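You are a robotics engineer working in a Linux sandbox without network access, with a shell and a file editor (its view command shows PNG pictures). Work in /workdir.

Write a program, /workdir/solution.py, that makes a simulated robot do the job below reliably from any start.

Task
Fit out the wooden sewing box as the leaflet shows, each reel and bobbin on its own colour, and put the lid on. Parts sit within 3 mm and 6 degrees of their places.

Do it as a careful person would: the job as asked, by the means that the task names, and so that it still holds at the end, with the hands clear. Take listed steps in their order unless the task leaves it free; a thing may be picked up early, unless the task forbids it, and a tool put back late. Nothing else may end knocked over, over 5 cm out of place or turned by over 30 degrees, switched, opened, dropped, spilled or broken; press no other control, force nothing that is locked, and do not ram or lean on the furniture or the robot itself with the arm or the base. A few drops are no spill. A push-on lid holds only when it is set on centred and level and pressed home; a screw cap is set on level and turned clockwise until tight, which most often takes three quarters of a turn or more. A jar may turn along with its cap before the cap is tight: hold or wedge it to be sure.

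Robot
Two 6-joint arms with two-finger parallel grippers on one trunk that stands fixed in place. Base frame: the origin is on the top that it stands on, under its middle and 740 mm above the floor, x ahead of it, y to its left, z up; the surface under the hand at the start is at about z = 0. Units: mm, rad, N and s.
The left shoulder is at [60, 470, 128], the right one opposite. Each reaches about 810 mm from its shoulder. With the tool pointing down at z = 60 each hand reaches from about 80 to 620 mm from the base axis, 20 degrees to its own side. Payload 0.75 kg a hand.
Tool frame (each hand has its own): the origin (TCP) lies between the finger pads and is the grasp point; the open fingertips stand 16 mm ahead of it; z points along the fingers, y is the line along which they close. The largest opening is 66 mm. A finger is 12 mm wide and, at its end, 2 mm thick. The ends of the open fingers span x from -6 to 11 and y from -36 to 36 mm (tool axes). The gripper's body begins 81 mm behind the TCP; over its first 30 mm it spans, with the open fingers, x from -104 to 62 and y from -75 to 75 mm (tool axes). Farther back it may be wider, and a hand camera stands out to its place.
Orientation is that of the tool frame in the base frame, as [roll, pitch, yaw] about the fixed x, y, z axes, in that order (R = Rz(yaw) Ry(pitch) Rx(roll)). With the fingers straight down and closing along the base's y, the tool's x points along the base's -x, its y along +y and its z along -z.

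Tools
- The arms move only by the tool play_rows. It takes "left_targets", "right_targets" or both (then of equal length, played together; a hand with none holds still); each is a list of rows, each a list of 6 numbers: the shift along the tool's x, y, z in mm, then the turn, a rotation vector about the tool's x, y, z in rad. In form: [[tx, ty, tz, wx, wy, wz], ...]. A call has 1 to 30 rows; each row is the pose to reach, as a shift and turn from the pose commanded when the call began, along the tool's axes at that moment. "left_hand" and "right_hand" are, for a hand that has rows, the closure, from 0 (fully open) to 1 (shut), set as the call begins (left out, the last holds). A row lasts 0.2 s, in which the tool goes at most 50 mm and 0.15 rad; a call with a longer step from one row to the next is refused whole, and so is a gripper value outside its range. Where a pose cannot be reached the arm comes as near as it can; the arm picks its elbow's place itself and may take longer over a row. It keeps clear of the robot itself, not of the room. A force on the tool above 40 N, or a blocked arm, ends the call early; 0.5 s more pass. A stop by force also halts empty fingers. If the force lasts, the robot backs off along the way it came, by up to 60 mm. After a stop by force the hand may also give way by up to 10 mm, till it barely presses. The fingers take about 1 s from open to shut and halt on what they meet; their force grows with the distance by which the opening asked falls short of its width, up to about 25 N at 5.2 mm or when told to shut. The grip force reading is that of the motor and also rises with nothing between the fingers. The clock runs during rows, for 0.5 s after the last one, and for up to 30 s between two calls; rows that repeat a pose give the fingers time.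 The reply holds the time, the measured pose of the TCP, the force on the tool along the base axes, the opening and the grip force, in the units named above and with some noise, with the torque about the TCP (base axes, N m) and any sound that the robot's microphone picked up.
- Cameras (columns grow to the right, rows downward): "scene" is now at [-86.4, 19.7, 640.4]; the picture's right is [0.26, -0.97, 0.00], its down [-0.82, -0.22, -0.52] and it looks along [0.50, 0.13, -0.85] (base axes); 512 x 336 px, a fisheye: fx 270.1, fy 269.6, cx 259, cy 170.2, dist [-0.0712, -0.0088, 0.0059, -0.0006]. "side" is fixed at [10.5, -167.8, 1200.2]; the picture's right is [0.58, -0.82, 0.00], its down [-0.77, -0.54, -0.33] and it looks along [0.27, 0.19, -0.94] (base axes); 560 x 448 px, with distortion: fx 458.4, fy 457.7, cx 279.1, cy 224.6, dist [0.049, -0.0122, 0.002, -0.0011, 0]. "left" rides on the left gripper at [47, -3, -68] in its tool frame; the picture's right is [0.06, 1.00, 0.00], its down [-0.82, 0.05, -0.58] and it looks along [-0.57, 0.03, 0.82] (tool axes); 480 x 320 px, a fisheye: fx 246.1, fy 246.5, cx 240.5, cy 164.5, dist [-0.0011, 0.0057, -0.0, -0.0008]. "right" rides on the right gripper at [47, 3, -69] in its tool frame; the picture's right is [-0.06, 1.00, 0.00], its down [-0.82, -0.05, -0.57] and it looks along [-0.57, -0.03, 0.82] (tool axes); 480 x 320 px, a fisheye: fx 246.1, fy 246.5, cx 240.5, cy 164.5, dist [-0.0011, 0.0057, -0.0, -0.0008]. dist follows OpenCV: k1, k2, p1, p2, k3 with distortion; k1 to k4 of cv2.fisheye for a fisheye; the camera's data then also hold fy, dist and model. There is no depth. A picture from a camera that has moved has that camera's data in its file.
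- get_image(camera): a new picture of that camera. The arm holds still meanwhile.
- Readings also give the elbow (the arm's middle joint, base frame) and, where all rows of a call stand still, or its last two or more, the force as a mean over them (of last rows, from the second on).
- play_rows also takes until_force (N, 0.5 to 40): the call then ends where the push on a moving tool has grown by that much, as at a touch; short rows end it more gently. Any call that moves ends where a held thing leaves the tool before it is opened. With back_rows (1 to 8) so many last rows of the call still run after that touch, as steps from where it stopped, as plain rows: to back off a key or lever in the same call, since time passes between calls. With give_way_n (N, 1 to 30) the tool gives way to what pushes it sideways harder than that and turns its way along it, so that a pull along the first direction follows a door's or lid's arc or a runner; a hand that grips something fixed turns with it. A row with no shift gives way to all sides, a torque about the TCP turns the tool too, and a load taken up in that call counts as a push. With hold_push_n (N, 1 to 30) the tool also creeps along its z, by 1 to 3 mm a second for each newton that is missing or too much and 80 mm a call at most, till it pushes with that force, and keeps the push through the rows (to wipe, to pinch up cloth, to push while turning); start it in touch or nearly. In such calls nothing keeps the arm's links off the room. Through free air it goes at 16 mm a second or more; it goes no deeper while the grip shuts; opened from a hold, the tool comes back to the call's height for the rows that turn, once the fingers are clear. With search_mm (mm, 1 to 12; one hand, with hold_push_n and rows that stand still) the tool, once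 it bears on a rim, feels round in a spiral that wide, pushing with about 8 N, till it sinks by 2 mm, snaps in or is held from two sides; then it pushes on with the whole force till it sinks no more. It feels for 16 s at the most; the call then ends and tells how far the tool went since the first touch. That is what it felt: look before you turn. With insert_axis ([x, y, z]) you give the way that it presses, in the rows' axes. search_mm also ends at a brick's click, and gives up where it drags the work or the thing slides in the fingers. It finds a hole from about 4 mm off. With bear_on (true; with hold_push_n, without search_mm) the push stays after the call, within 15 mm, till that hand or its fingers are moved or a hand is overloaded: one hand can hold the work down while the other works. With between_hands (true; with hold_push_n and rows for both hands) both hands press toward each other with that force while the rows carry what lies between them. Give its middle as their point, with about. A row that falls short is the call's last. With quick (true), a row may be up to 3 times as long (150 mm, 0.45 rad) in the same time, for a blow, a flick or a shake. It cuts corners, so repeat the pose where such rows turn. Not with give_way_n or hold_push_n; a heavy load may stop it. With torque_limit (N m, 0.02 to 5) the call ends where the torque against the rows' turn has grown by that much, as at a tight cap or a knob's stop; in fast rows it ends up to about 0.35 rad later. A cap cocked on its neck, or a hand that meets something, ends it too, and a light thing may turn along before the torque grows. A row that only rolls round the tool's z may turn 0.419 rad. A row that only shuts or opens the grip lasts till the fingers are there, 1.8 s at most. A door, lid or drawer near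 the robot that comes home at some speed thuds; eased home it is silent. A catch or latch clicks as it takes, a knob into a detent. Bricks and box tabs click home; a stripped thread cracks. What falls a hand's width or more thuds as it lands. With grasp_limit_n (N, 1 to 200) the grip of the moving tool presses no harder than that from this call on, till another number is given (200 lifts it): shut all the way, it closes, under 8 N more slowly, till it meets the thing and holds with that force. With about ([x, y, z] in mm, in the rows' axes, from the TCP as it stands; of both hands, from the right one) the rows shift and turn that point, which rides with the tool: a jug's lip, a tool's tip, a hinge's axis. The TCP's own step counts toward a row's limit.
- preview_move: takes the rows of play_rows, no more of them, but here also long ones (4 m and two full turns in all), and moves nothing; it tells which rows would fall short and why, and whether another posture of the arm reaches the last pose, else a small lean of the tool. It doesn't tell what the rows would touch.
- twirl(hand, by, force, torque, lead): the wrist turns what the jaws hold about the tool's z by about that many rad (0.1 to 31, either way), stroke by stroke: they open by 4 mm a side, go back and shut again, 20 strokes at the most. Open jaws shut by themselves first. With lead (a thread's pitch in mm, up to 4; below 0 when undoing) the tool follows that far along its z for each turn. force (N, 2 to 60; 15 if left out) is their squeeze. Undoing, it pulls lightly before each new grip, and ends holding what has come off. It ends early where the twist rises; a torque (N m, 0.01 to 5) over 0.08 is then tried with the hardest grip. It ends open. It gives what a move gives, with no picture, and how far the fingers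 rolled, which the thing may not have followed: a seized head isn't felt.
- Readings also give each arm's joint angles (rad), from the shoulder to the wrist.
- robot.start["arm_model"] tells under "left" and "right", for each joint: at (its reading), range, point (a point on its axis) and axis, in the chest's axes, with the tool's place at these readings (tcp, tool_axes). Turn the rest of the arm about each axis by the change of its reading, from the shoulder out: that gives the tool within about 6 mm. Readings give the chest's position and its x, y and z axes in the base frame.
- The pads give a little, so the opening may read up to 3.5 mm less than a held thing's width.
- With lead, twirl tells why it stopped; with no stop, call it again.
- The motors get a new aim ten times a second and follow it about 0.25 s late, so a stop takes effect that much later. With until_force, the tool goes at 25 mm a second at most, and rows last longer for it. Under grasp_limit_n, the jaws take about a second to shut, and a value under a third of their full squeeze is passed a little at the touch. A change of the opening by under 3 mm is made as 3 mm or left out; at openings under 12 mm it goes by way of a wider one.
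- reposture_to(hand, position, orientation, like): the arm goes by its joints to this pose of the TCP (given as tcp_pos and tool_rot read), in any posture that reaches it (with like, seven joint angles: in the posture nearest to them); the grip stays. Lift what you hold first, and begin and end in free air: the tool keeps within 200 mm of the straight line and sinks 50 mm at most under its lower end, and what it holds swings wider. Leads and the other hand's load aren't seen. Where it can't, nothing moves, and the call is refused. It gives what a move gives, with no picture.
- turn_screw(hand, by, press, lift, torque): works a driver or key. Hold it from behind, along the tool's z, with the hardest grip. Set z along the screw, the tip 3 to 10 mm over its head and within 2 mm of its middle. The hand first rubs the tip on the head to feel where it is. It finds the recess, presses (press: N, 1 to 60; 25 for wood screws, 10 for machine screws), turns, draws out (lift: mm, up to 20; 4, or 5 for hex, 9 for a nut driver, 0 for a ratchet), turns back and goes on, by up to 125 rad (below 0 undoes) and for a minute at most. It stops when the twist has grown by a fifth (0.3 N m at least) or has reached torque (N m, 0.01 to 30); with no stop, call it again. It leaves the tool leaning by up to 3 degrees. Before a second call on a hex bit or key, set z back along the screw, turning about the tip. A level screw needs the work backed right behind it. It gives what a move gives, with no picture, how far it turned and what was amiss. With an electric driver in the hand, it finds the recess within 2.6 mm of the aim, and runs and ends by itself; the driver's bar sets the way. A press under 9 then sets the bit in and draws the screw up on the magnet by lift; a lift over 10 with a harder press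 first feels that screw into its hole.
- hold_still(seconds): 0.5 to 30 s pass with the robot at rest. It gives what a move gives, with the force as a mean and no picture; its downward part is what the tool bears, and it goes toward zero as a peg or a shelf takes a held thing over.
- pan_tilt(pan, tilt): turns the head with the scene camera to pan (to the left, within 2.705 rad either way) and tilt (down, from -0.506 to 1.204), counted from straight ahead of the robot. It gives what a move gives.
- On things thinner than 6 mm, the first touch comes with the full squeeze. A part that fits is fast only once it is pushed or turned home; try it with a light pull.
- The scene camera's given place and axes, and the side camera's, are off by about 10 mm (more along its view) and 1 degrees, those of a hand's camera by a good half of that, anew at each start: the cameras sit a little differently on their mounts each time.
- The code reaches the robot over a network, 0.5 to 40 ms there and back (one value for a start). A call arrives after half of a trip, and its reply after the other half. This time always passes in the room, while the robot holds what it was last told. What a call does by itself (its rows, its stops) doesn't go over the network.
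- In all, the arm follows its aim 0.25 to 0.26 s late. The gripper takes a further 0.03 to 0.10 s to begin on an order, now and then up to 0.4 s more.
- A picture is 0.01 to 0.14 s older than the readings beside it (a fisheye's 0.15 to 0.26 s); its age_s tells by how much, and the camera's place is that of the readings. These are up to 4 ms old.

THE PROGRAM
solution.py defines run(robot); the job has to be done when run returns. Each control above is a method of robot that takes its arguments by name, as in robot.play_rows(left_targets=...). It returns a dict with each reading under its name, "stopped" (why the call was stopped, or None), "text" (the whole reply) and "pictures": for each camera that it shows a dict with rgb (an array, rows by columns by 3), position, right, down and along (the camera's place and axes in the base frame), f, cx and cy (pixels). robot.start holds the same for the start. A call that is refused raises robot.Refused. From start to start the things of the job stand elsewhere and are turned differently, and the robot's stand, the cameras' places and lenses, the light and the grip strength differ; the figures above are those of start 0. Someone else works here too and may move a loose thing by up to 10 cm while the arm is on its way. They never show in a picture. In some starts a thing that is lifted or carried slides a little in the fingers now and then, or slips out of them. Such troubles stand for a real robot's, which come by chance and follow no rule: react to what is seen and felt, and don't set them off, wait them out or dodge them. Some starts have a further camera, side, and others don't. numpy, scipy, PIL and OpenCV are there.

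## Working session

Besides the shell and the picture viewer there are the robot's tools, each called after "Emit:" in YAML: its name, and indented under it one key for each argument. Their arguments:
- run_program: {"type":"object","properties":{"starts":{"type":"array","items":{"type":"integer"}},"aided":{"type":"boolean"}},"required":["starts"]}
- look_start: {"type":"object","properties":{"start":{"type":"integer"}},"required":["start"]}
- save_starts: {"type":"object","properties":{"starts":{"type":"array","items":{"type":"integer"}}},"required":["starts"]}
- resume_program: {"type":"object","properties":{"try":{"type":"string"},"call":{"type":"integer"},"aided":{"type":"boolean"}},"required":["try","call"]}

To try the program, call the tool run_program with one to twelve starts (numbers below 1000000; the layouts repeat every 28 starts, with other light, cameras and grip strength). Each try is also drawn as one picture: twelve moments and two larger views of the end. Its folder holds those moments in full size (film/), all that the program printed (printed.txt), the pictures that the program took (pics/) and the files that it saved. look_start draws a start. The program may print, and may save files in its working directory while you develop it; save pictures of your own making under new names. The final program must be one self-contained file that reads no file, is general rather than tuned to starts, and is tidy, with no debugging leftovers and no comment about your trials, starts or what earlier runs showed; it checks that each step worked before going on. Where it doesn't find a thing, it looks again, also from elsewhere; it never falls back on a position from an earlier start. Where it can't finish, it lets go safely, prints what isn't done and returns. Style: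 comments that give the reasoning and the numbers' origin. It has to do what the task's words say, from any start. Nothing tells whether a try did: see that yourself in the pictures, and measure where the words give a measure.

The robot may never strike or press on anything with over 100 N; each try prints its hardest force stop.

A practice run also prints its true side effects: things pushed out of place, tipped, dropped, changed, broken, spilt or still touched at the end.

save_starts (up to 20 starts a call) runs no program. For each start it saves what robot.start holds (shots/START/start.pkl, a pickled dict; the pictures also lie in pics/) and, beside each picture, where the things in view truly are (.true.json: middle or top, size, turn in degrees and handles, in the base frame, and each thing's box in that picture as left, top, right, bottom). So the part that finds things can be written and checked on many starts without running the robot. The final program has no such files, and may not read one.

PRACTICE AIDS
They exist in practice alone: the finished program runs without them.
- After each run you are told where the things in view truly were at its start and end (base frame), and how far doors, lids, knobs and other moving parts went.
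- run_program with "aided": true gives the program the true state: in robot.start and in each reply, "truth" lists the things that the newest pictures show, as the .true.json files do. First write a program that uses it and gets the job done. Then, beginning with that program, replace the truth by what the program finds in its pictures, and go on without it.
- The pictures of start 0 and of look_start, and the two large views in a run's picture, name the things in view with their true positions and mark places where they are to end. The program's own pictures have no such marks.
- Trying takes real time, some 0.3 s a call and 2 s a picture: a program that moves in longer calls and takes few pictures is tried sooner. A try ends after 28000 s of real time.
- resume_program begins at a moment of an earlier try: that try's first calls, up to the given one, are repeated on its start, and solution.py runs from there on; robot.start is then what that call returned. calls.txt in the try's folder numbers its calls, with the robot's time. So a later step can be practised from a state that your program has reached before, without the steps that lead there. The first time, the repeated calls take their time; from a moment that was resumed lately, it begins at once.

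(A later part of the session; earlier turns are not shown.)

View /workdir/tmp/a.png

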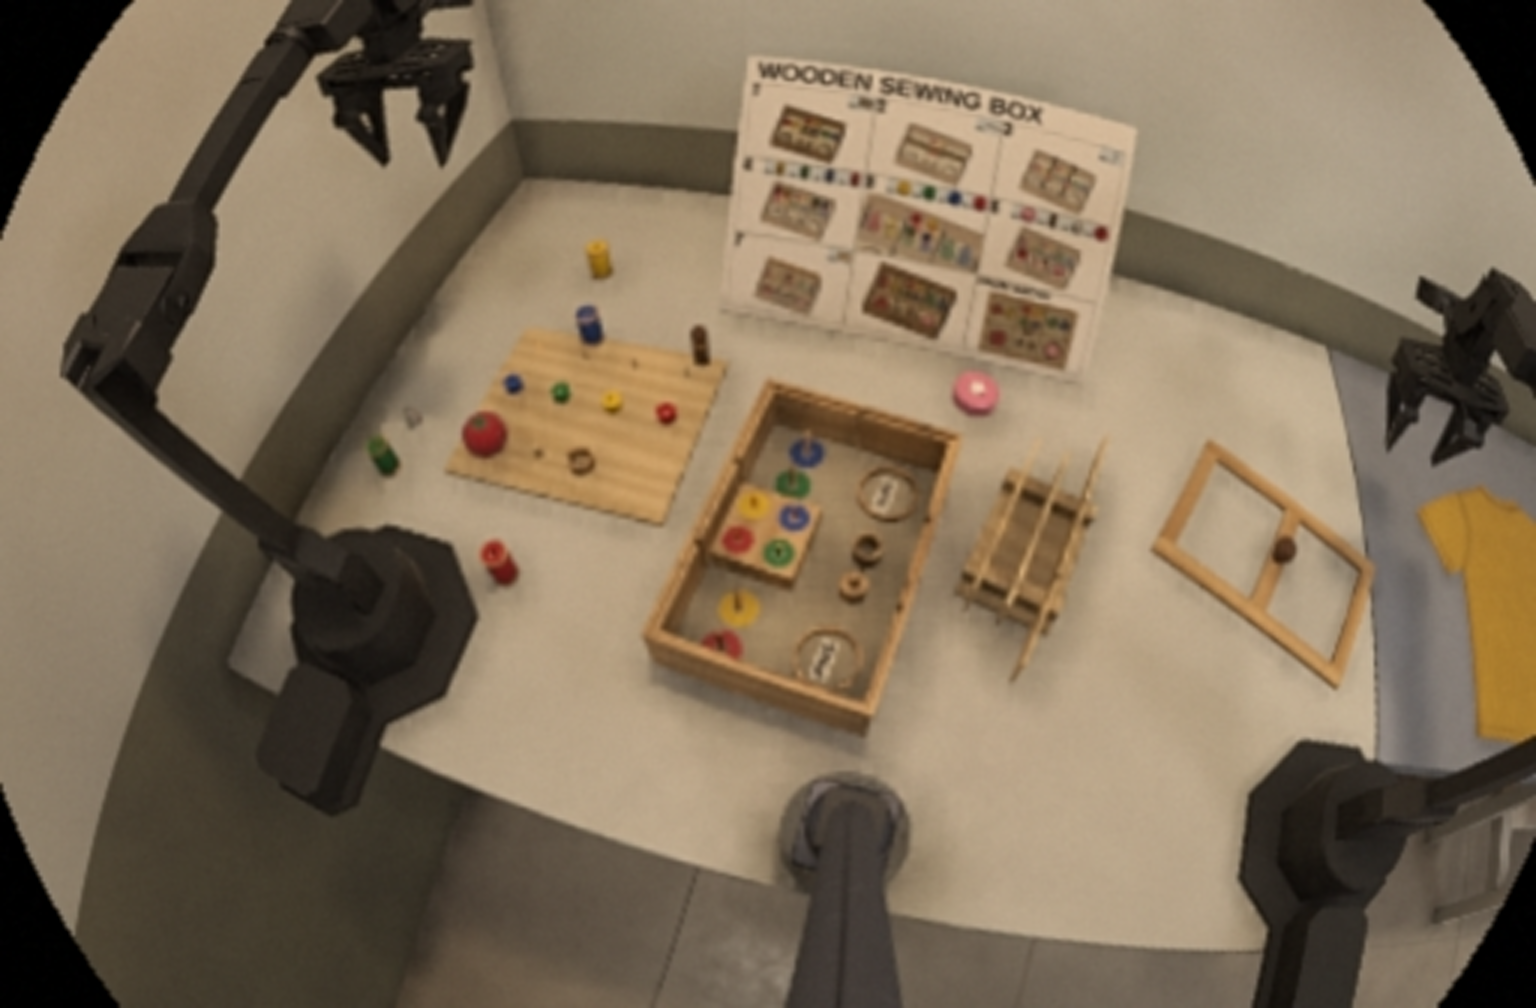

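View /workdir/tmp/b.png

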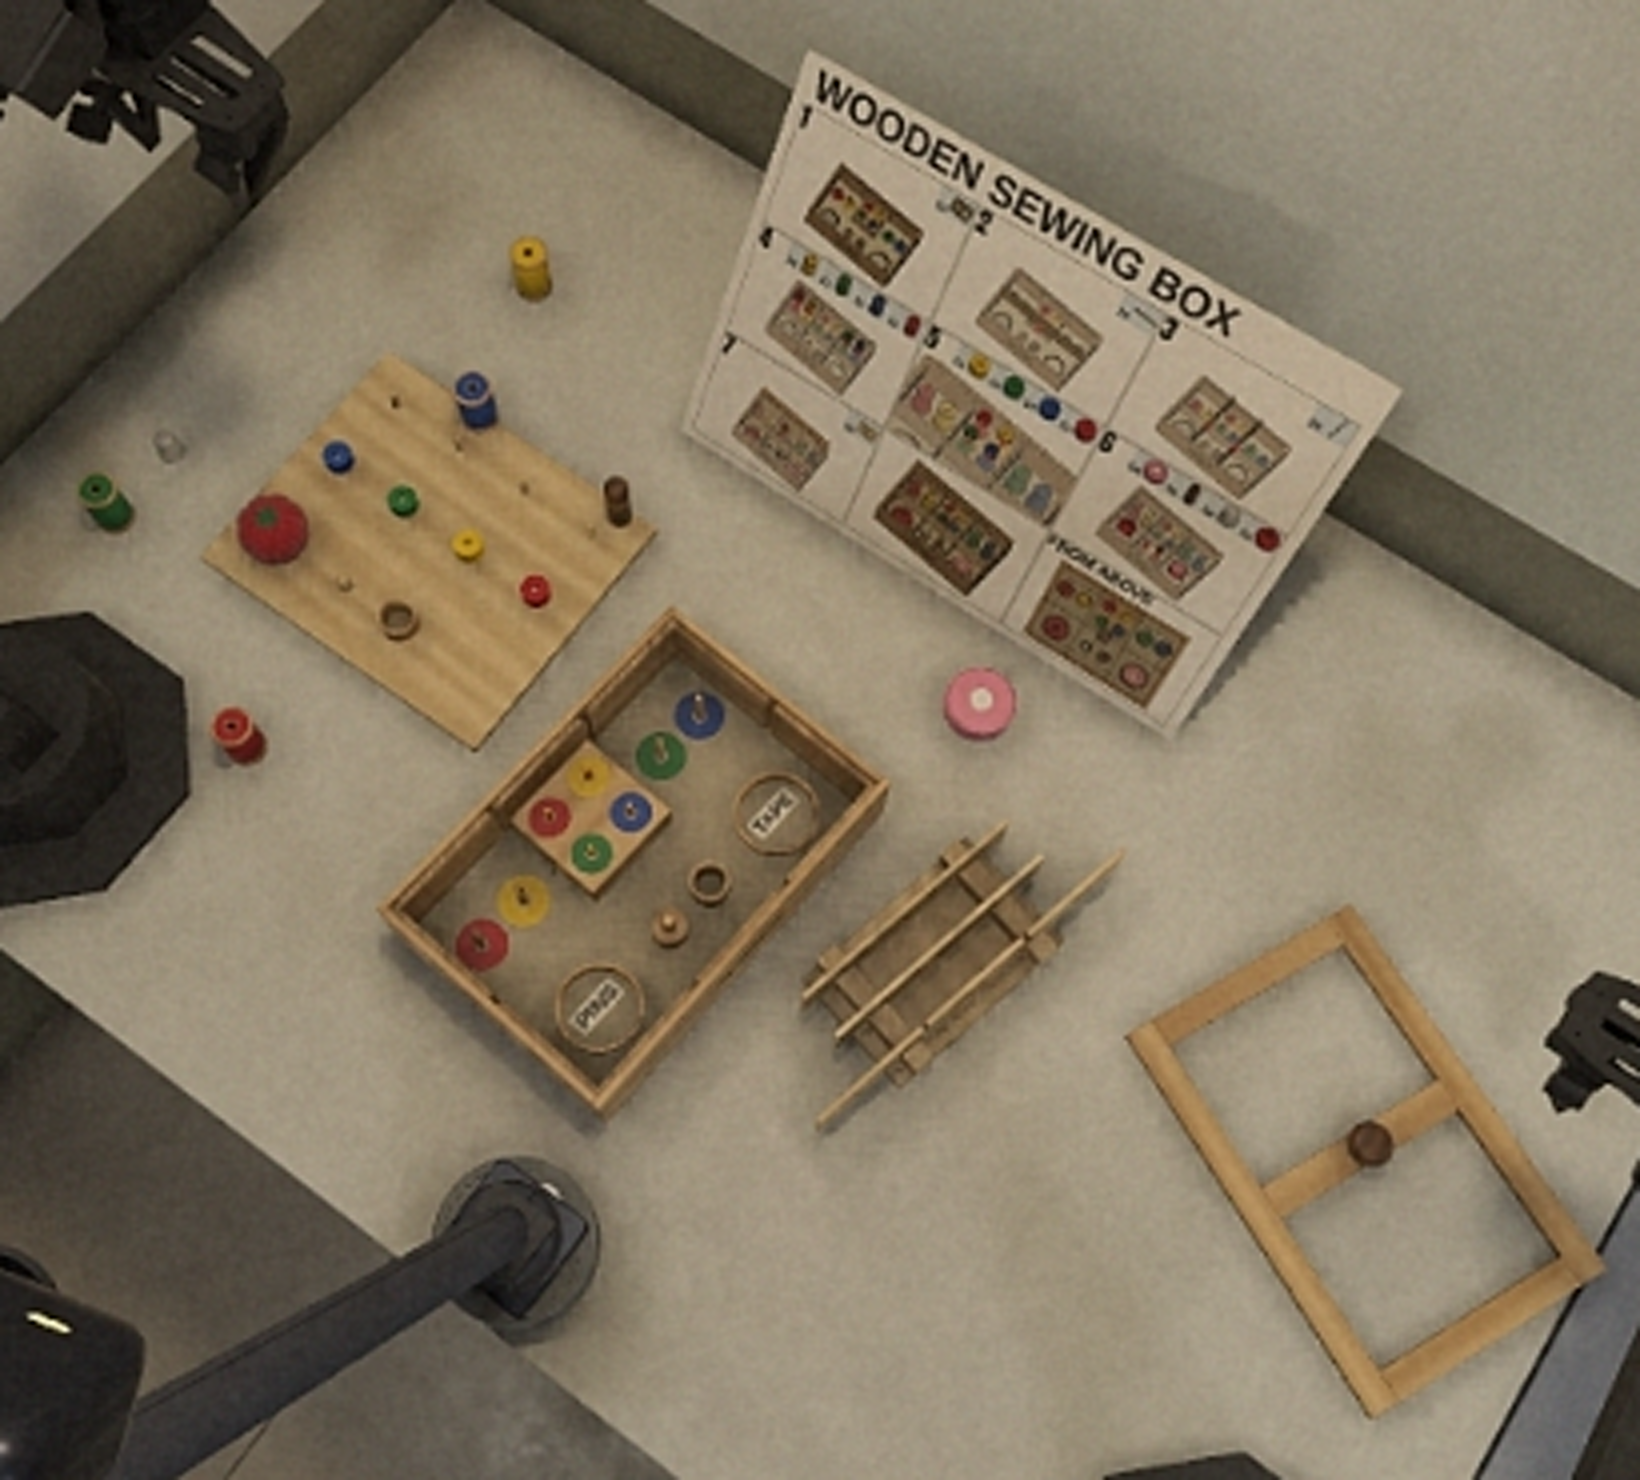

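```bash
cd /workdir; python3 - <<'E'
import cv2,numpy as np
for k in range(0,28,4):
    ims=[]
    for s in range(k,k+4):
        im=cv2.imread(f'shots/{s}/pics/000_side.png'); im=cv2.resize(im,None,fx=1.6,fy=1.6,interpolation=cv2.INTER_CUBIC)
        cv2.putText(im,str(s),(10,40),0,1.2,(0,255,255),2); ims.append(im)
    print([i.shape for i in ims])
    h=max(i.shape[0] for i in ims); w=max(i.shape[1] for i in ims)
    ims=[cv2.copyMakeBorder(i,0,h-i.shape[0],0,w-i.shape[1],0) for i in ims]
    cv2.imwrite(f'tmp/m{k}.png',np.vstack([np.hstack(ims[:2]),np.hstack(ims[2:])]))
import json,pickle,glob
for s in range(28):
    th={}
    for f in glob.glob(f'shots/{s}/pics/*.true.json'):
        for t in json.load(open(f))['things']:
            th[(t['name'],tuple(t['centre']))]=t
    b=[t for t in th.values() if 'box' in t['name']][0]
    l=[t for t in th.values() if 'long' in t['name']][0]
    r=[t for t in th.values() if 'red plastic' in t['name']][0]
    print(s,len(th),b['centre'],b['yaw'],b['size'],'long',l['centre'],l['yaw'],'redbob',r['centre'],[(t['name'],t['tilt'],t['centre']) for t in th.values() if t['tilt']], set(t['name'] for t in th.values() if 'lid' in t['name']))
E
```

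```text
[(717, 896, 3), (717, 896, 3), (717, 896, 3), (717, 896, 3)]
[(717, 896, 3), (717, 896, 3), (717, 896, 3), (717, 896, 3)]
[(717, 896, 3), (717, 896, 3), (717, 896, 3), (717, 896, 3)]
[(717, 896, 3), (717, 896, 3), (717, 896, 3), (717, 896, 3)]
[(717, 896, 3), (717, 896, 3), (717, 896, 3), (717, 896, 3)]
[(717, 896, 3), (717, 896, 3), (717, 896, 3), (717, 896, 3)]
[(717, 896, 3), (717, 896, 3), (717, 896, 3), (717, 896, 3)]
0 16 [238.0, 85.0, 34.0] -5.0 [280.0, 192.0, 68.0] long [296.0, -140.0, 30.0] -13.0 redbob [354.0, 265.0, 21.0] [] set()
1 16 [326.0, 56.0, 34.0] -92.0 [280.0, 192.0, 68.0] long [348.0, -200.0, 30.0] -16.0 redbob [354.0, 265.0, 21.0] [('pincushion', 15, [222.0, 400.0, 22.0])] set()
2 16 [269.0, 54.0, 34.0] -147.0 [280.0, 192.0, 68.0] long [395.0, -231.0, 30.0] -4.0 redbob [354.0, 265.0, 21.0] [('pincushion', 25, [251.0, 488.0, 23.0])] set()
3 16 [286.0, -12.0, 34.0] -87.0 [280.0, 192.0, 68.0] long [327.0, -264.0, 30.0] -8.0 redbob [354.0, 215.0, 21.0] [('silver thimble', 95, [382.0, 153.0, 9.0])] set()
4 16 [278.0, 44.0, 34.0] -95.0 [280.0, 192.0, 68.0] long [274.0, -207.0, 30.0] -5.0 redbob [304.0, 265.0, 21.0] [] set()
5 16 [272.0, 1.0, 34.0] -92.0 [280.0, 192.0, 68.0] long [358.0, -277.0, 30.0] -4.0 redbob [304.0, 215.0, 21.0] [('blue cotton reel', 90, [166.0, 380.0, 14.0])] set()
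6 16 [262.0, -10.0, 34.0] -91.0 [280.0, 192.0, 68.0] long [320.0, -301.0, 30.0] 6.0 redbob [268.0, 217.0, 21.0] [('green cotton reel', 20, [240.0, 167.0, 25.0])] set()
7 16 [192.0, -8.0, 34.0] -84.0 [280.0, 192.0, 68.0] long [416.0, -251.0, 30.0] -4.0 redbob [359.0, 208.0, 21.0] [('needle case', 90, [212.0, 299.0, 9.0])] set()
8 16 [229.0, 61.0, 34.0] 170.0 [280.0, 192.0, 68.0] long [330.0, -205.0, 30.0] -12.0 redbob [354.0, 265.0, 21.0] [] set()
9 16 [241.0, 6.0, 34.0] 32.0 [280.0, 192.0, 68.0] long [230.0, -263.0, 30.0] -12.0 redbob [304.0, 215.0, 21.0] [] set()
10 16 [320.0, -33.0, 34.0] -172.0 [280.0, 192.0, 68.0] long [332.0, -251.0, 30.0] -6.0 redbob [354.0, 215.0, 21.0] [('green cotton reel', 90, [346.0, 148.0, 14.0]), ('round tape measure', 22, [236.0, 411.0, 18.0]), ('needle case', 90, [208.0, 338.0, 9.0])] set()
11 16 [206.0, 35.0, 34.0] 93.0 [280.0, 192.0, 68.0] long [364.0, -207.0, 30.0] 0.0 redbob [354.0, 265.0, 21.0] [('yellow cotton reel', 90, [414.0, 521.0, 14.0])] set()
12 16 [378.0, 55.0, 34.0] -80.0 [280.0, 192.0, 68.0] long [252.0, -209.0, 30.0] 2.0 redbob [354.0, 265.0, 21.0] [] set()
13 16 [218.0, 20.0, 34.0] -5.0 [280.0, 192.0, 68.0] long [364.0, -207.0, 30.0] 0.0 redbob [354.0, 265.0, 21.0] [('round tape measure', 18, [233.0, 249.0, 17.0])] set()
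14 16 [262.0, 41.0, 34.0] -82.0 [280.0, 192.0, 68.0] long [364.0, -207.0, 30.0] 0.0 redbob [336.0, 285.0, 21.0] [('blue cotton reel', 90, [462.0, 363.0, 14.0]), ('pincushion', 13, [268.0, 520.0, 21.0]), ('round tape measure', 20, [216.0, 282.0, 18.0])] set()
15 16 [339.0, 39.0, 34.0] -88.0 [280.0, 192.0, 68.0] long [277.0, -205.0, 30.0] 2.0 redbob [343.0, 250.0, 21.0] [('red cotton reel', 90, [462.0, 285.0, 14.0]), ('blue cotton reel', 90, [191.0, 343.0, 14.0])] set()
16 16 [305.0, 16.0, 34.0] 0.0 [280.0, 192.0, 68.0] long [312.0, -205.0, 30.0] 21.0 redbob [354.0, 215.0, 21.0] [('round tape measure', 11, [381.0, 160.0, 15.0]), ('needle case', 90, [414.0, 455.0, 9.0])] set()
17 16 [228.0, 48.0, 34.0] 26.0 [280.0, 192.0, 68.0] long [351.0, -204.0, 30.0] 5.0 redbob [354.0, 265.0, 21.0] [] set()
18 16 [279.0, -9.0, 34.0] -90.0 [280.0, 192.0, 68.0] long [309.0, -281.0, 30.0] -15.0 redbob [304.0, 215.0, 21.0] [('round tape measure', 17, [407.0, 335.0, 16.0])] set()
19 16 [325.0, 44.0, 34.0] -83.0 [280.0, 192.0, 68.0] long [376.0, -211.0, 30.0] -5.0 redbob [354.0, 265.0, 21.0] [('yellow cotton reel', 90, [480.0, 315.0, 14.0]), ('needle case', 90, [276.0, 205.0, 9.0])] set()
20 16 [233.0, 3.0, 34.0] 96.0 [280.0, 192.0, 68.0] long [311.0, -250.0, 30.0] 6.0 redbob [304.0, 215.0, 21.0] [] set()
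21 16 [246.0, 42.0, 34.0] -167.0 [280.0, 192.0, 68.0] long [324.0, -207.0, 30.0] 2.0 redbob [354.0, 265.0, 21.0] [('pincushion', 25, [231.0, 461.0, 23.0]), ('silver thimble', 95, [341.0, 204.0, 9.0])] set()
22 16 [320.0, -35.0, 34.0] -12.0 [280.0, 192.0, 68.0] long [360.0, -257.0, 30.0] 1.0 redbob [354.0, 215.0, 21.0] [('red cotton reel', 90, [455.0, 152.0, 14.0])] set()
23 16 [217.0, 45.0, 34.0] -91.0 [280.0, 192.0, 68.0] long [330.0, -217.0, 30.0] 17.0 redbob [354.0, 265.0, 21.0] [('blue cotton reel', 90, [292.0, 208.0, 14.0])] set()
24 16 [224.0, 55.0, 34.0] 91.0 [280.0, 192.0, 68.0] long [304.0, -201.0, 30.0] 5.0 redbob [354.0, 265.0, 21.0] [('green cotton reel', 90, [443.0, 519.0, 14.0]), ('pincushion', 14, [220.0, 436.0, 21.0])] set()
25 16 [269.0, 24.0, 34.0] 172.0 [280.0, 192.0, 68.0] long [300.0, -200.0, 30.0] -8.0 redbob [354.0, 265.0, 21.0] [] set()
26 16 [314.0, 13.0, 34.0] -95.0 [280.0, 192.0, 68.0] long [337.0, -269.0, 30.0] 4.0 redbob [304.0, 215.0, 21.0] [('blue cotton reel', 90, [187.0, 470.0, 14.0]), ('green cotton reel', 90, [441.0, 199.0, 14.0])] set()
27 16 [282.0, 6.0, 34.0] 87.0 [280.0, 192.0, 68.0] long [357.0, -254.0, 30.0] 5.0 redbob [354.0, 215.0, 21.0] [] set()
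```

View /workdir/tmp/m0.png

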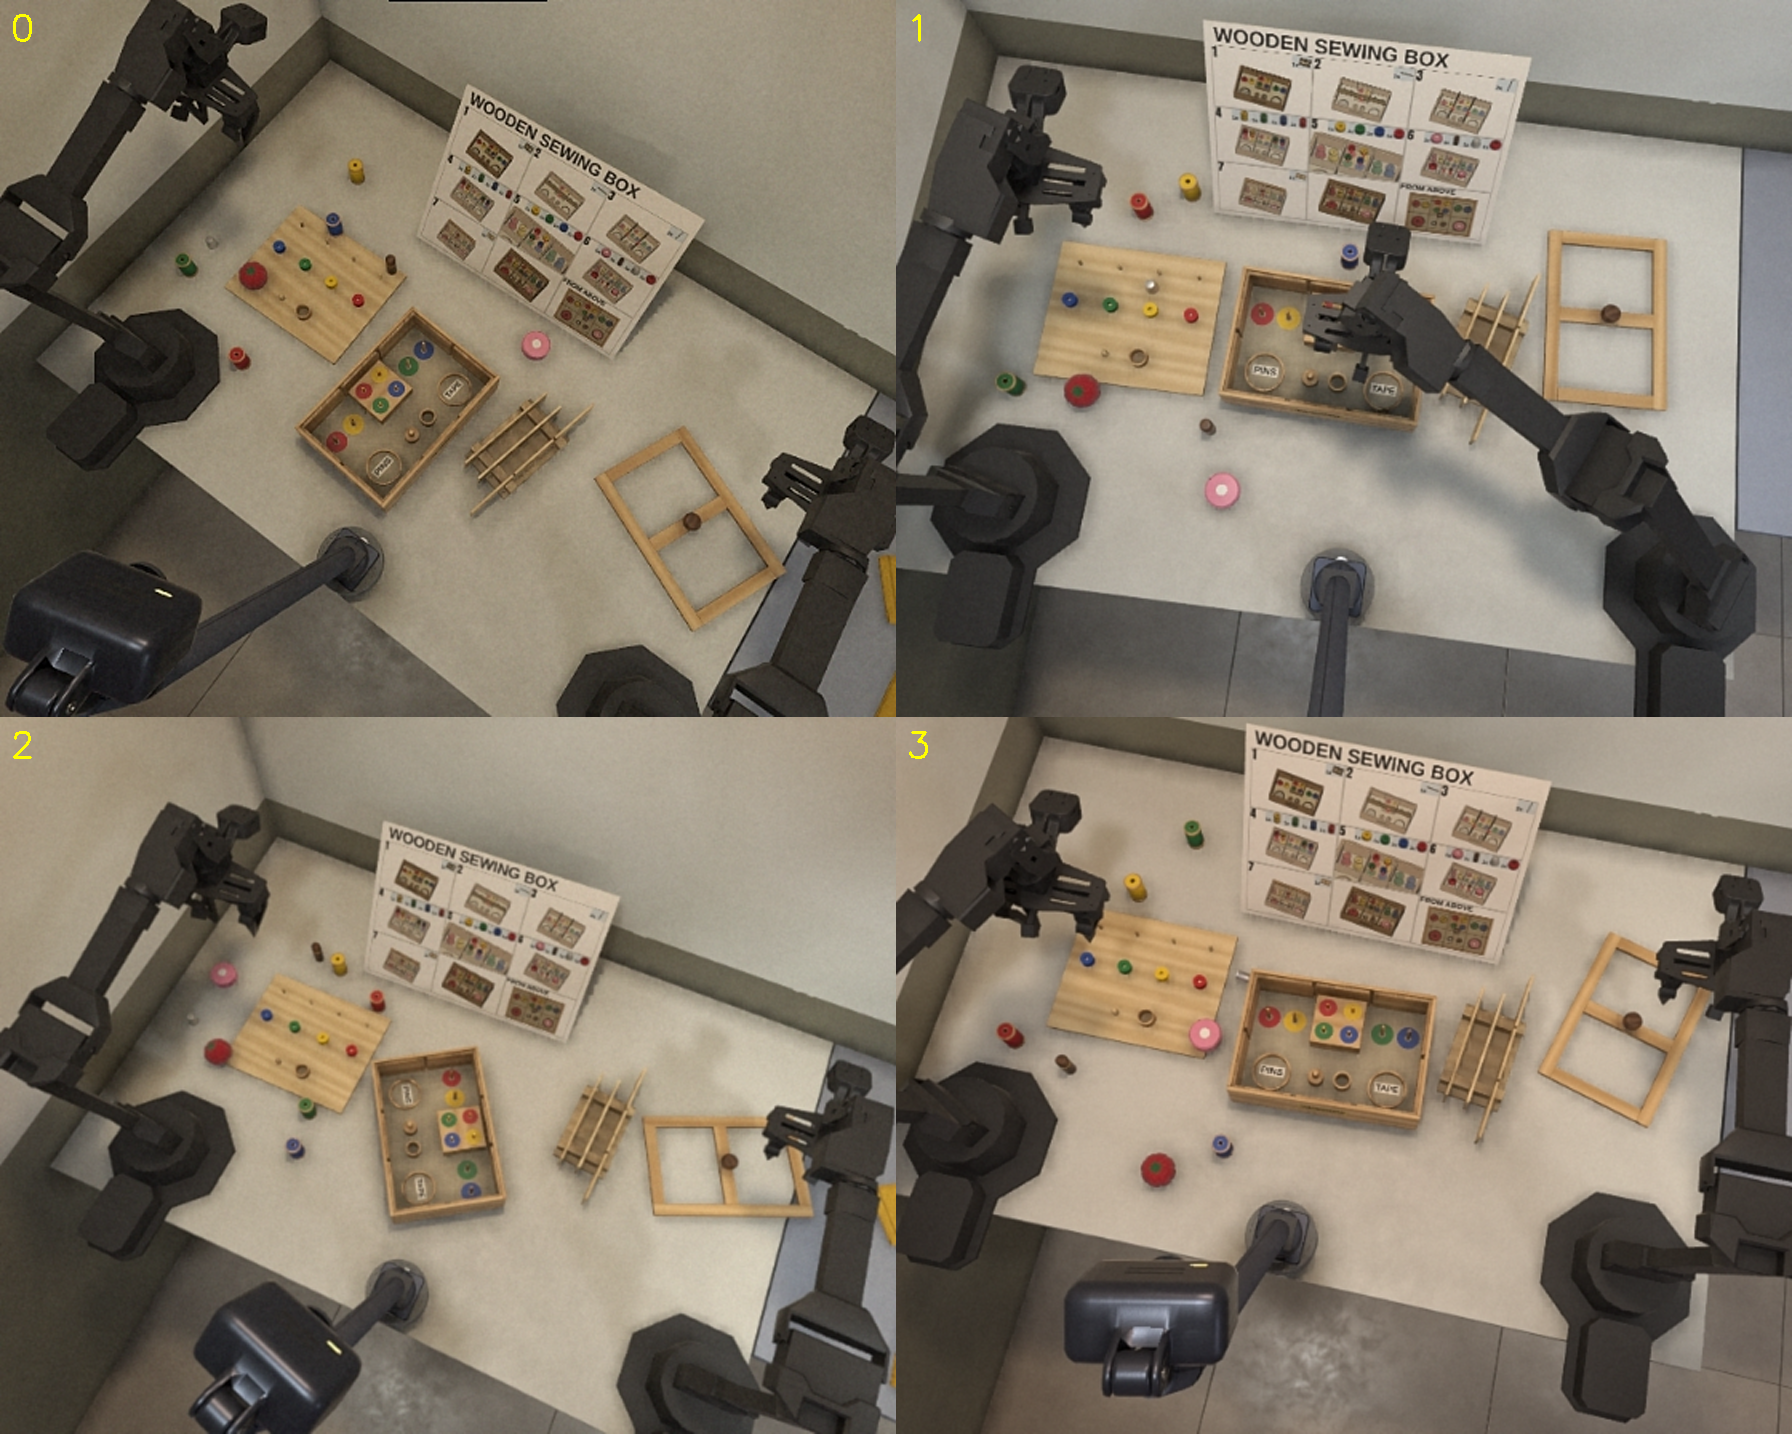

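View /workdir/tmp/m4.png

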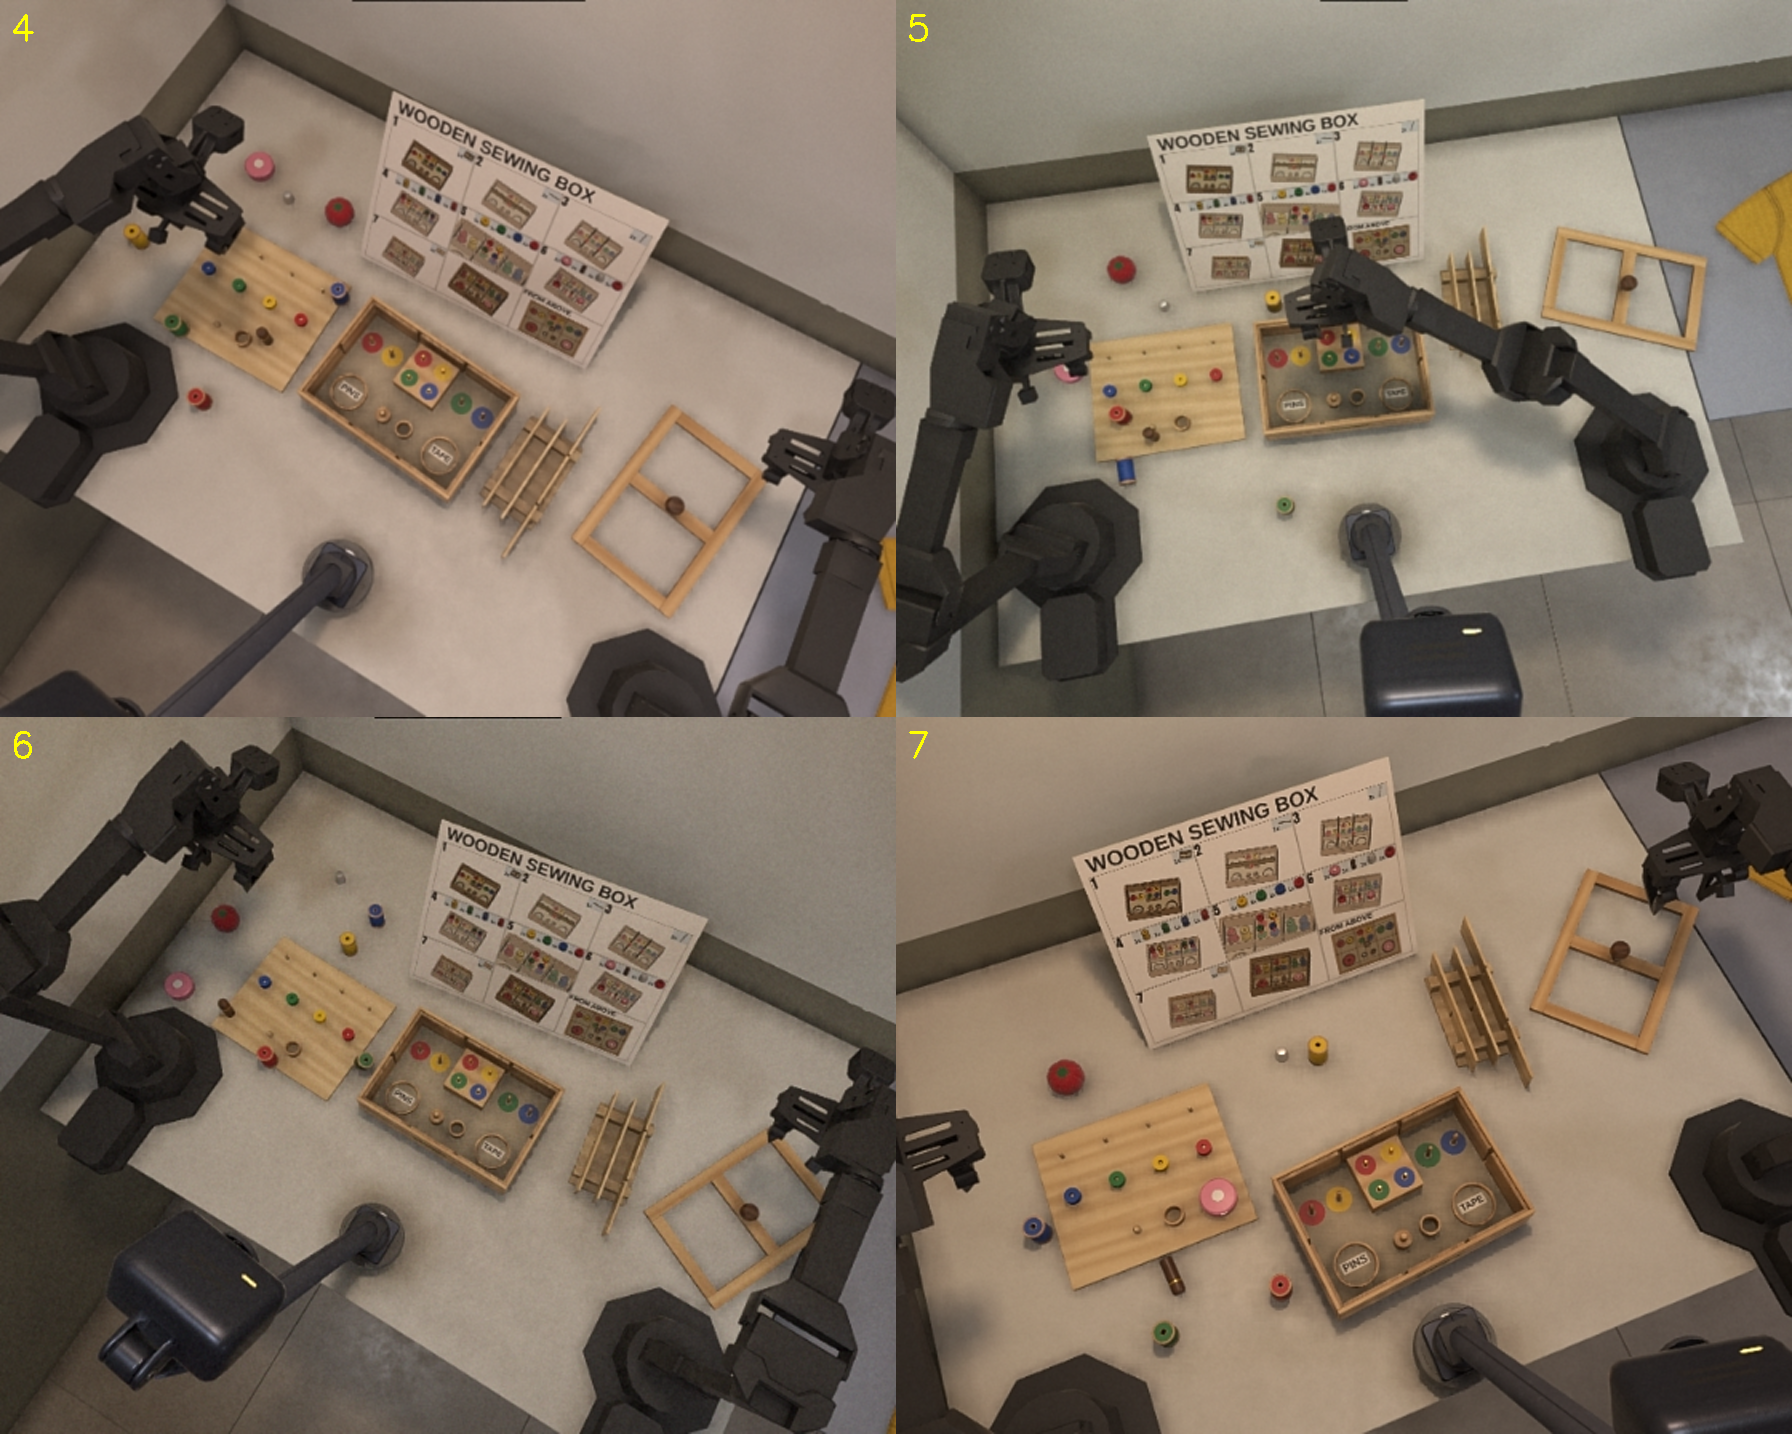

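```bash
cd /workdir; cat > common.py <<'E'
import numpy as np, cv2, json, pickle, glob
def proj(cam,P):
    P=np.atleast_2d(np.asarray(P,float))-cam['position']
    x=P@cam['right'];y=P@cam['down'];z=P@cam['along']
    d=cam['dist']
    if cam['model']=='fisheye':
        r=np.hypot(x,y);th=np.arctan2(r,z);t2=th*th
        k=th*(1+t2*(d[0]+t2*(d[1]+t2*(d[2]+t2*d[3]))))/np.maximum(r,1e-9)
        u,v=x*k,y*k
    else:
        x=x/z;y=y/z;r2=x*x+y*y;k=1+r2*(d[0]+r2*(d[1]+r2*d[4]))
        u=x*k+2*d[2]*x*y+d[3]*(r2+2*x*x);v=y*k+d[2]*(r2+2*y*y)+2*d[3]*x*y
    return np.stack([cam['f']*u+cam['cx'],cam['fy']*v+cam['cy']],-1)
def ortho(cam,x0,x1,y0,y1,z,s):
    xs=np.arange(x1,x0,-s);ys=np.arange(y1,y0,-s)
    Y,X=np.meshgrid(ys,xs)
    uv=proj(cam,np.stack([X.ravel(),Y.ravel(),np.full(X.size,z)],1)).reshape(*X.shape,2).astype(np.float32)
    return cv2.remap(cam['rgb'],uv[...,0],uv[...,1],cv2.INTER_CUBIC)
def start(s): return pickle.load(open(f'/workdir/shots/{s}/start.pkl','rb'))
def truth(s):
    th={}
    for f in glob.glob(f'/workdir/shots/{s}/pics/*.true.json'):
        for t in json.load(open(f))['things']: th[(t['name'],tuple(t['centre']))]=t
    return list(th.values())
def save(f,rgb): cv2.imwrite(f,np.ascontiguousarray(rgb[...,::-1]))
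def tile(ims,n):
    h=max(i.shape[0] for i in ims); w=max(i.shape[1] for i in ims)
    ims=[cv2.copyMakeBorder(i,0,h-i.shape[0],0,w-i.shape[1],0) for i in ims]
    while len(ims)%n: ims.append(ims[0]*0)
    return np.vstack([np.hstack(ims[i:i+n]) for i in range(0,len(ims),n)])
E
python3 - <<'E'
from common import *
ims=[]
for s in range(8,28):
    im=ortho(start(s)['pictures']['side'],0,680,-640,660,0,2.1).copy(); cv2.putText(im,str(s),(10,30),0,1,(255,255,0),2); ims.append(im)
save('tmp/a.png',tile(ims[:12],3)); save('tmp/b.png',tile(ims[12:],3))
E
```

```text
(no output)
```

View /workdir/tmp/a.png

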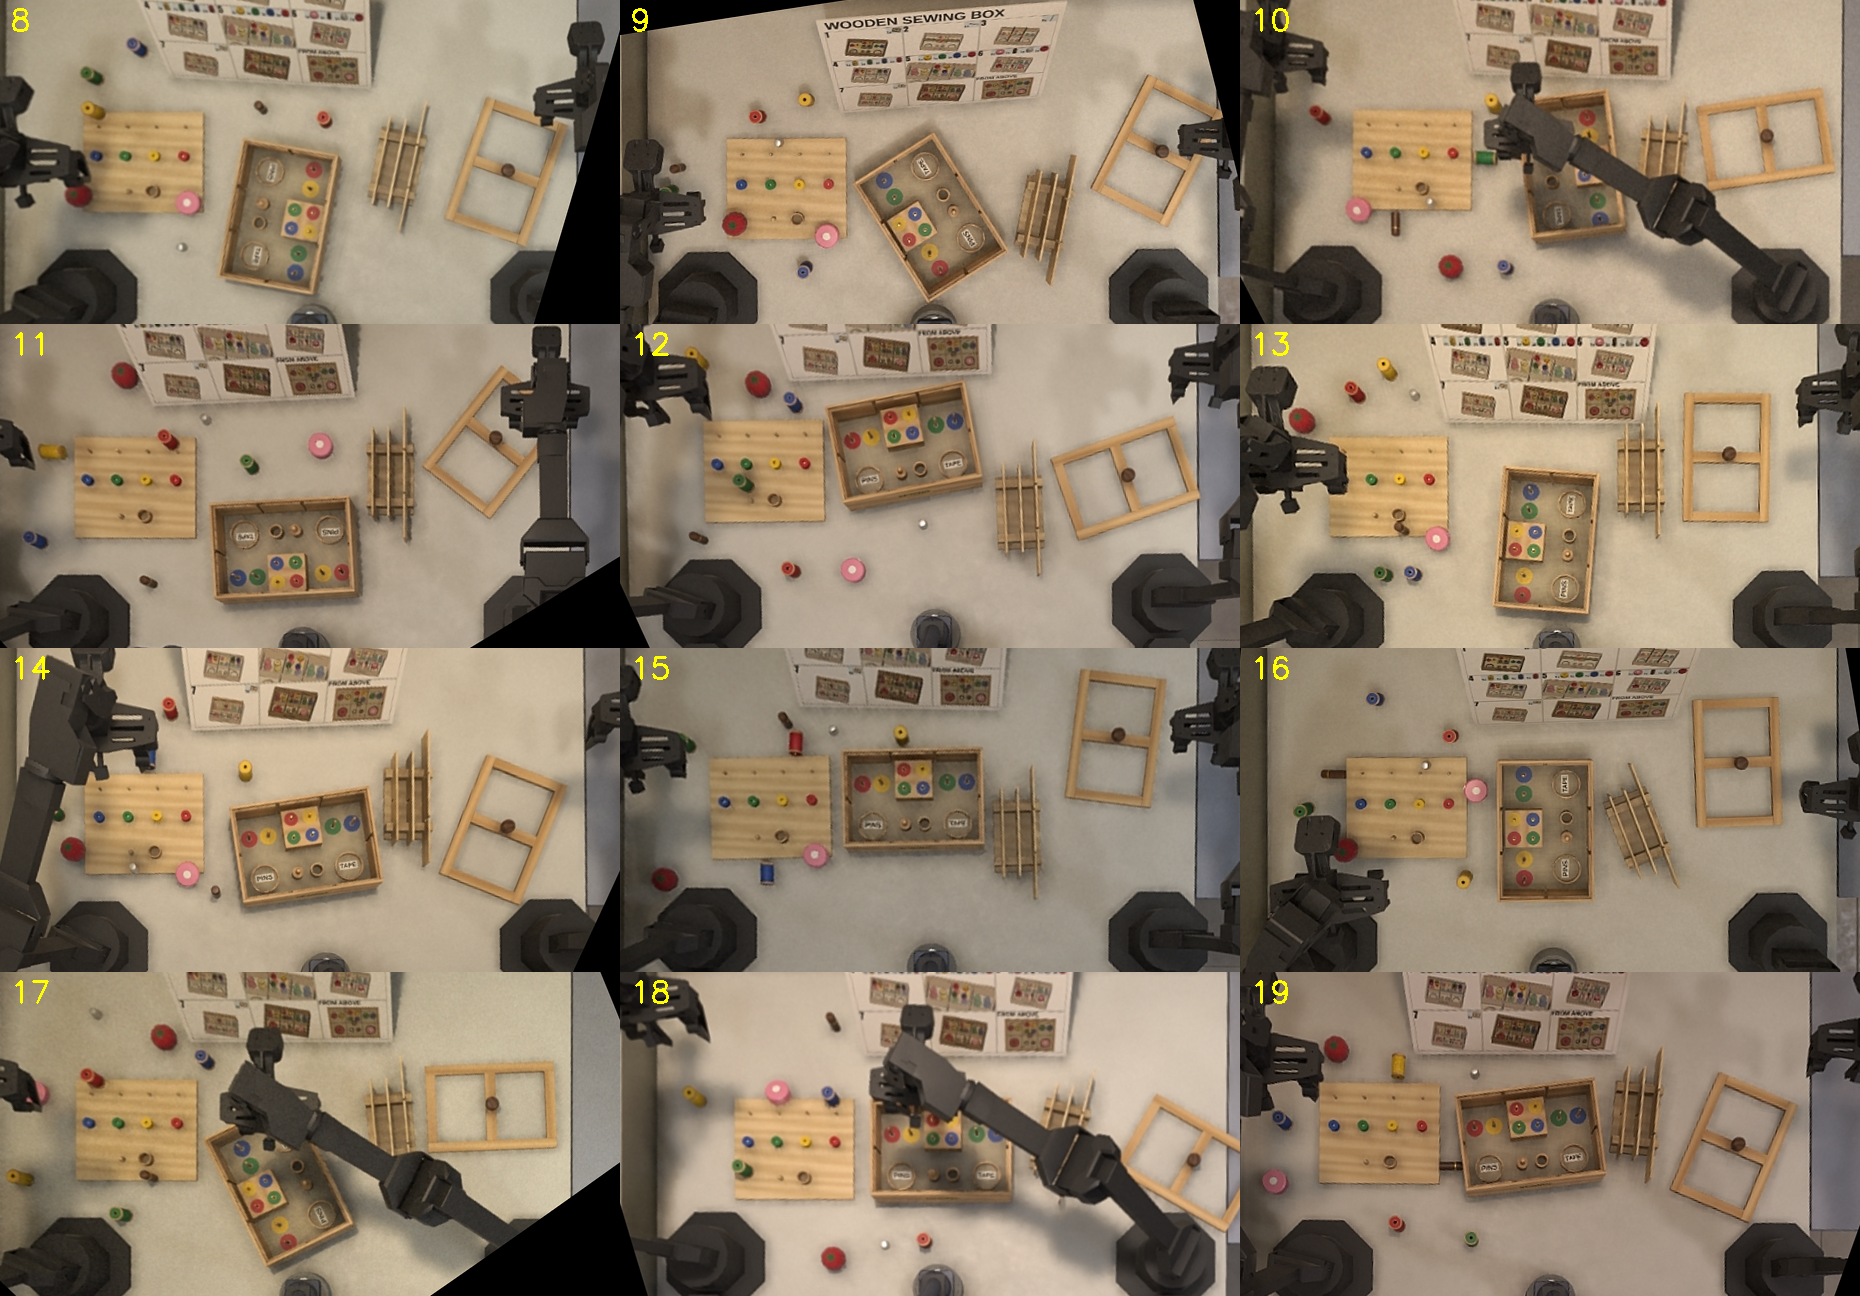

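View /workdir/tmp/b.png

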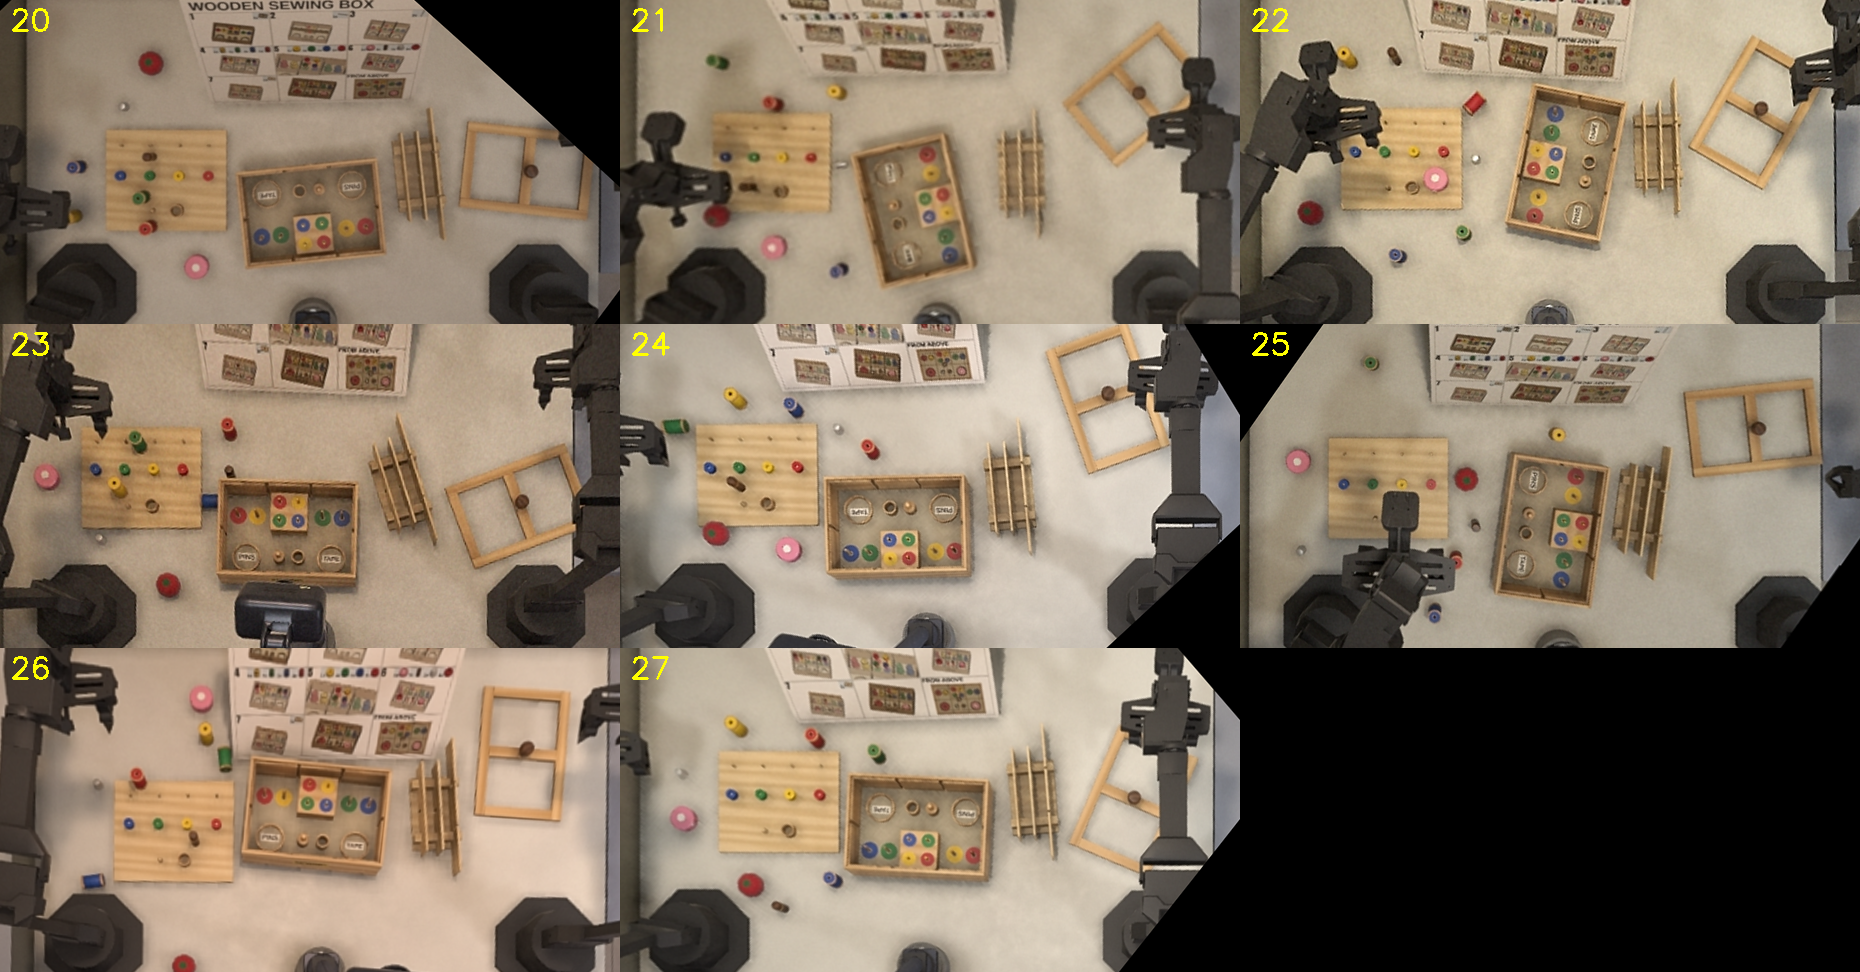

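```bash
cd /workdir; cat > explib.py <<'E'
import numpy as np, cv2, pickle, time
from scipy.spatial.transform import Rotation as Rot
def rpy(r): return Rot.from_euler('xyz',r).as_matrix()
def rv(v): return Rot.from_rotvec(v).as_matrix()
def logm(R): return Rot.from_matrix(R).as_rotvec()
DOWN=np.diag([-1.,1,-1])
def down(yaw=0,pitch=0,roll=0): return rv([0,0,yaw])@rv([0,pitch,0])@rv([roll,0,0])@DOWN
LOG=[]
class Arm:
    def __init__(s,robot,side):
        s.r=robot;s.side=side;s.take(robot.start);s.p=s.mp.copy();s.R=s.mR.copy()
    def take(s,o):
        s.o=o;s.mp=np.array(o[s.side+'_tcp_pos']);s.mR=rpy(o[s.side+'_tool_rot'])
    def go(s,p,R=None,hand=None,step=35,hold=1,**kw):
        R=s.R if R is None else R
        d=s.R.T@(np.array(p,float)-s.p);w=logm(s.R.T@R)
        n=int(max(1,np.ceil(np.linalg.norm(d)/step),np.ceil(np.linalg.norm(w)/.14)))
        if n+hold>30:
            s.go(s.p+s.R@d/2,s.R@rv(w/2),hand,step,0,**kw);return s.go(p,R,hand,step,hold,**kw)
        rows=[list(map(float,np.r_[d,w]*min(1,(i+1)/n))) for i in range(n+hold)]
        a={s.side+'_targets':rows}
        if hand is not None:a[s.side+'_hand']=hand
        o=s.r.play_rows(**a,**kw);s.take(o);s.p=np.array(p,float);s.R=R
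        print(s.side,'go',np.round(p,1),'err',np.round(s.mp-s.p,1),np.round(np.degrees(logm(s.mR@s.R.T)),1),'F',o[s.side+'_force'],'w',o[s.side+'_grip_width'],o['stopped'],'t',o['time_s'],list(o['pictures']))
        return o
    def pic(s,cam=None):
        o=s.r.get_image(camera=cam or s.side);LOG.append(o);return o
E
cat explib.py > solution.py; cat >> solution.py <<'E'
def run(robot):
    print([m for m in dir(robot) if not m.startswith('_')])
    L=Arm(robot,'left');R=Arm(robot,'right')
    o=L.go([300,300,250],down(0));print(o['text'])
    o=L.go([238,85,200],down(0));o=L.pic();print(o['text'],o.keys())
    L.go([238,85,130],down(0));L.pic()
    L.go([200,85,110],down(0));L.pic()
    L.go([238,85,130],down(-1.57));L.pic()
    L.go([238,85,130],down(0),hand=1,hold=5);L.pic()
    L.go([238,85,130],down(0),hand=.5,hold=5);L.pic()
    L.go([238,85,130],down(0),hand=0,hold=5)
    for y in (200,80,-40):
      for z in (240,150,90):
        L.go([420 if z>100 else 420,y,z],down(0,-1.2 if z<200 else -1.45));L.pic()
    L.go([350,350,250],down(0))
    L.go([330,350,130],down(0));L.pic()
    L.go([350,350,250],down(0))
    R.go([300,-350,200]);R.pic()
    R.go([300,-140,160]);R.pic()
    R.go([300,-250,120],down(1.57,-.7));R.pic()
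    R.go([300,-270,70],down(1.57,-.9));R.pic()
    R.go([300,-270,200],down(0));
    R.go([150,-270,70],down(-.8,-.9));R.pic()
    R.go([300,-450,200],down(0));
    o=robot.pan_tilt(pan=0,tilt=1.1);print(o['text'],list(o['pictures']));L.pic('scene')
    pickle.dump(LOG,open('log.pkl','wb'))
E
```

```text
(no output)
```

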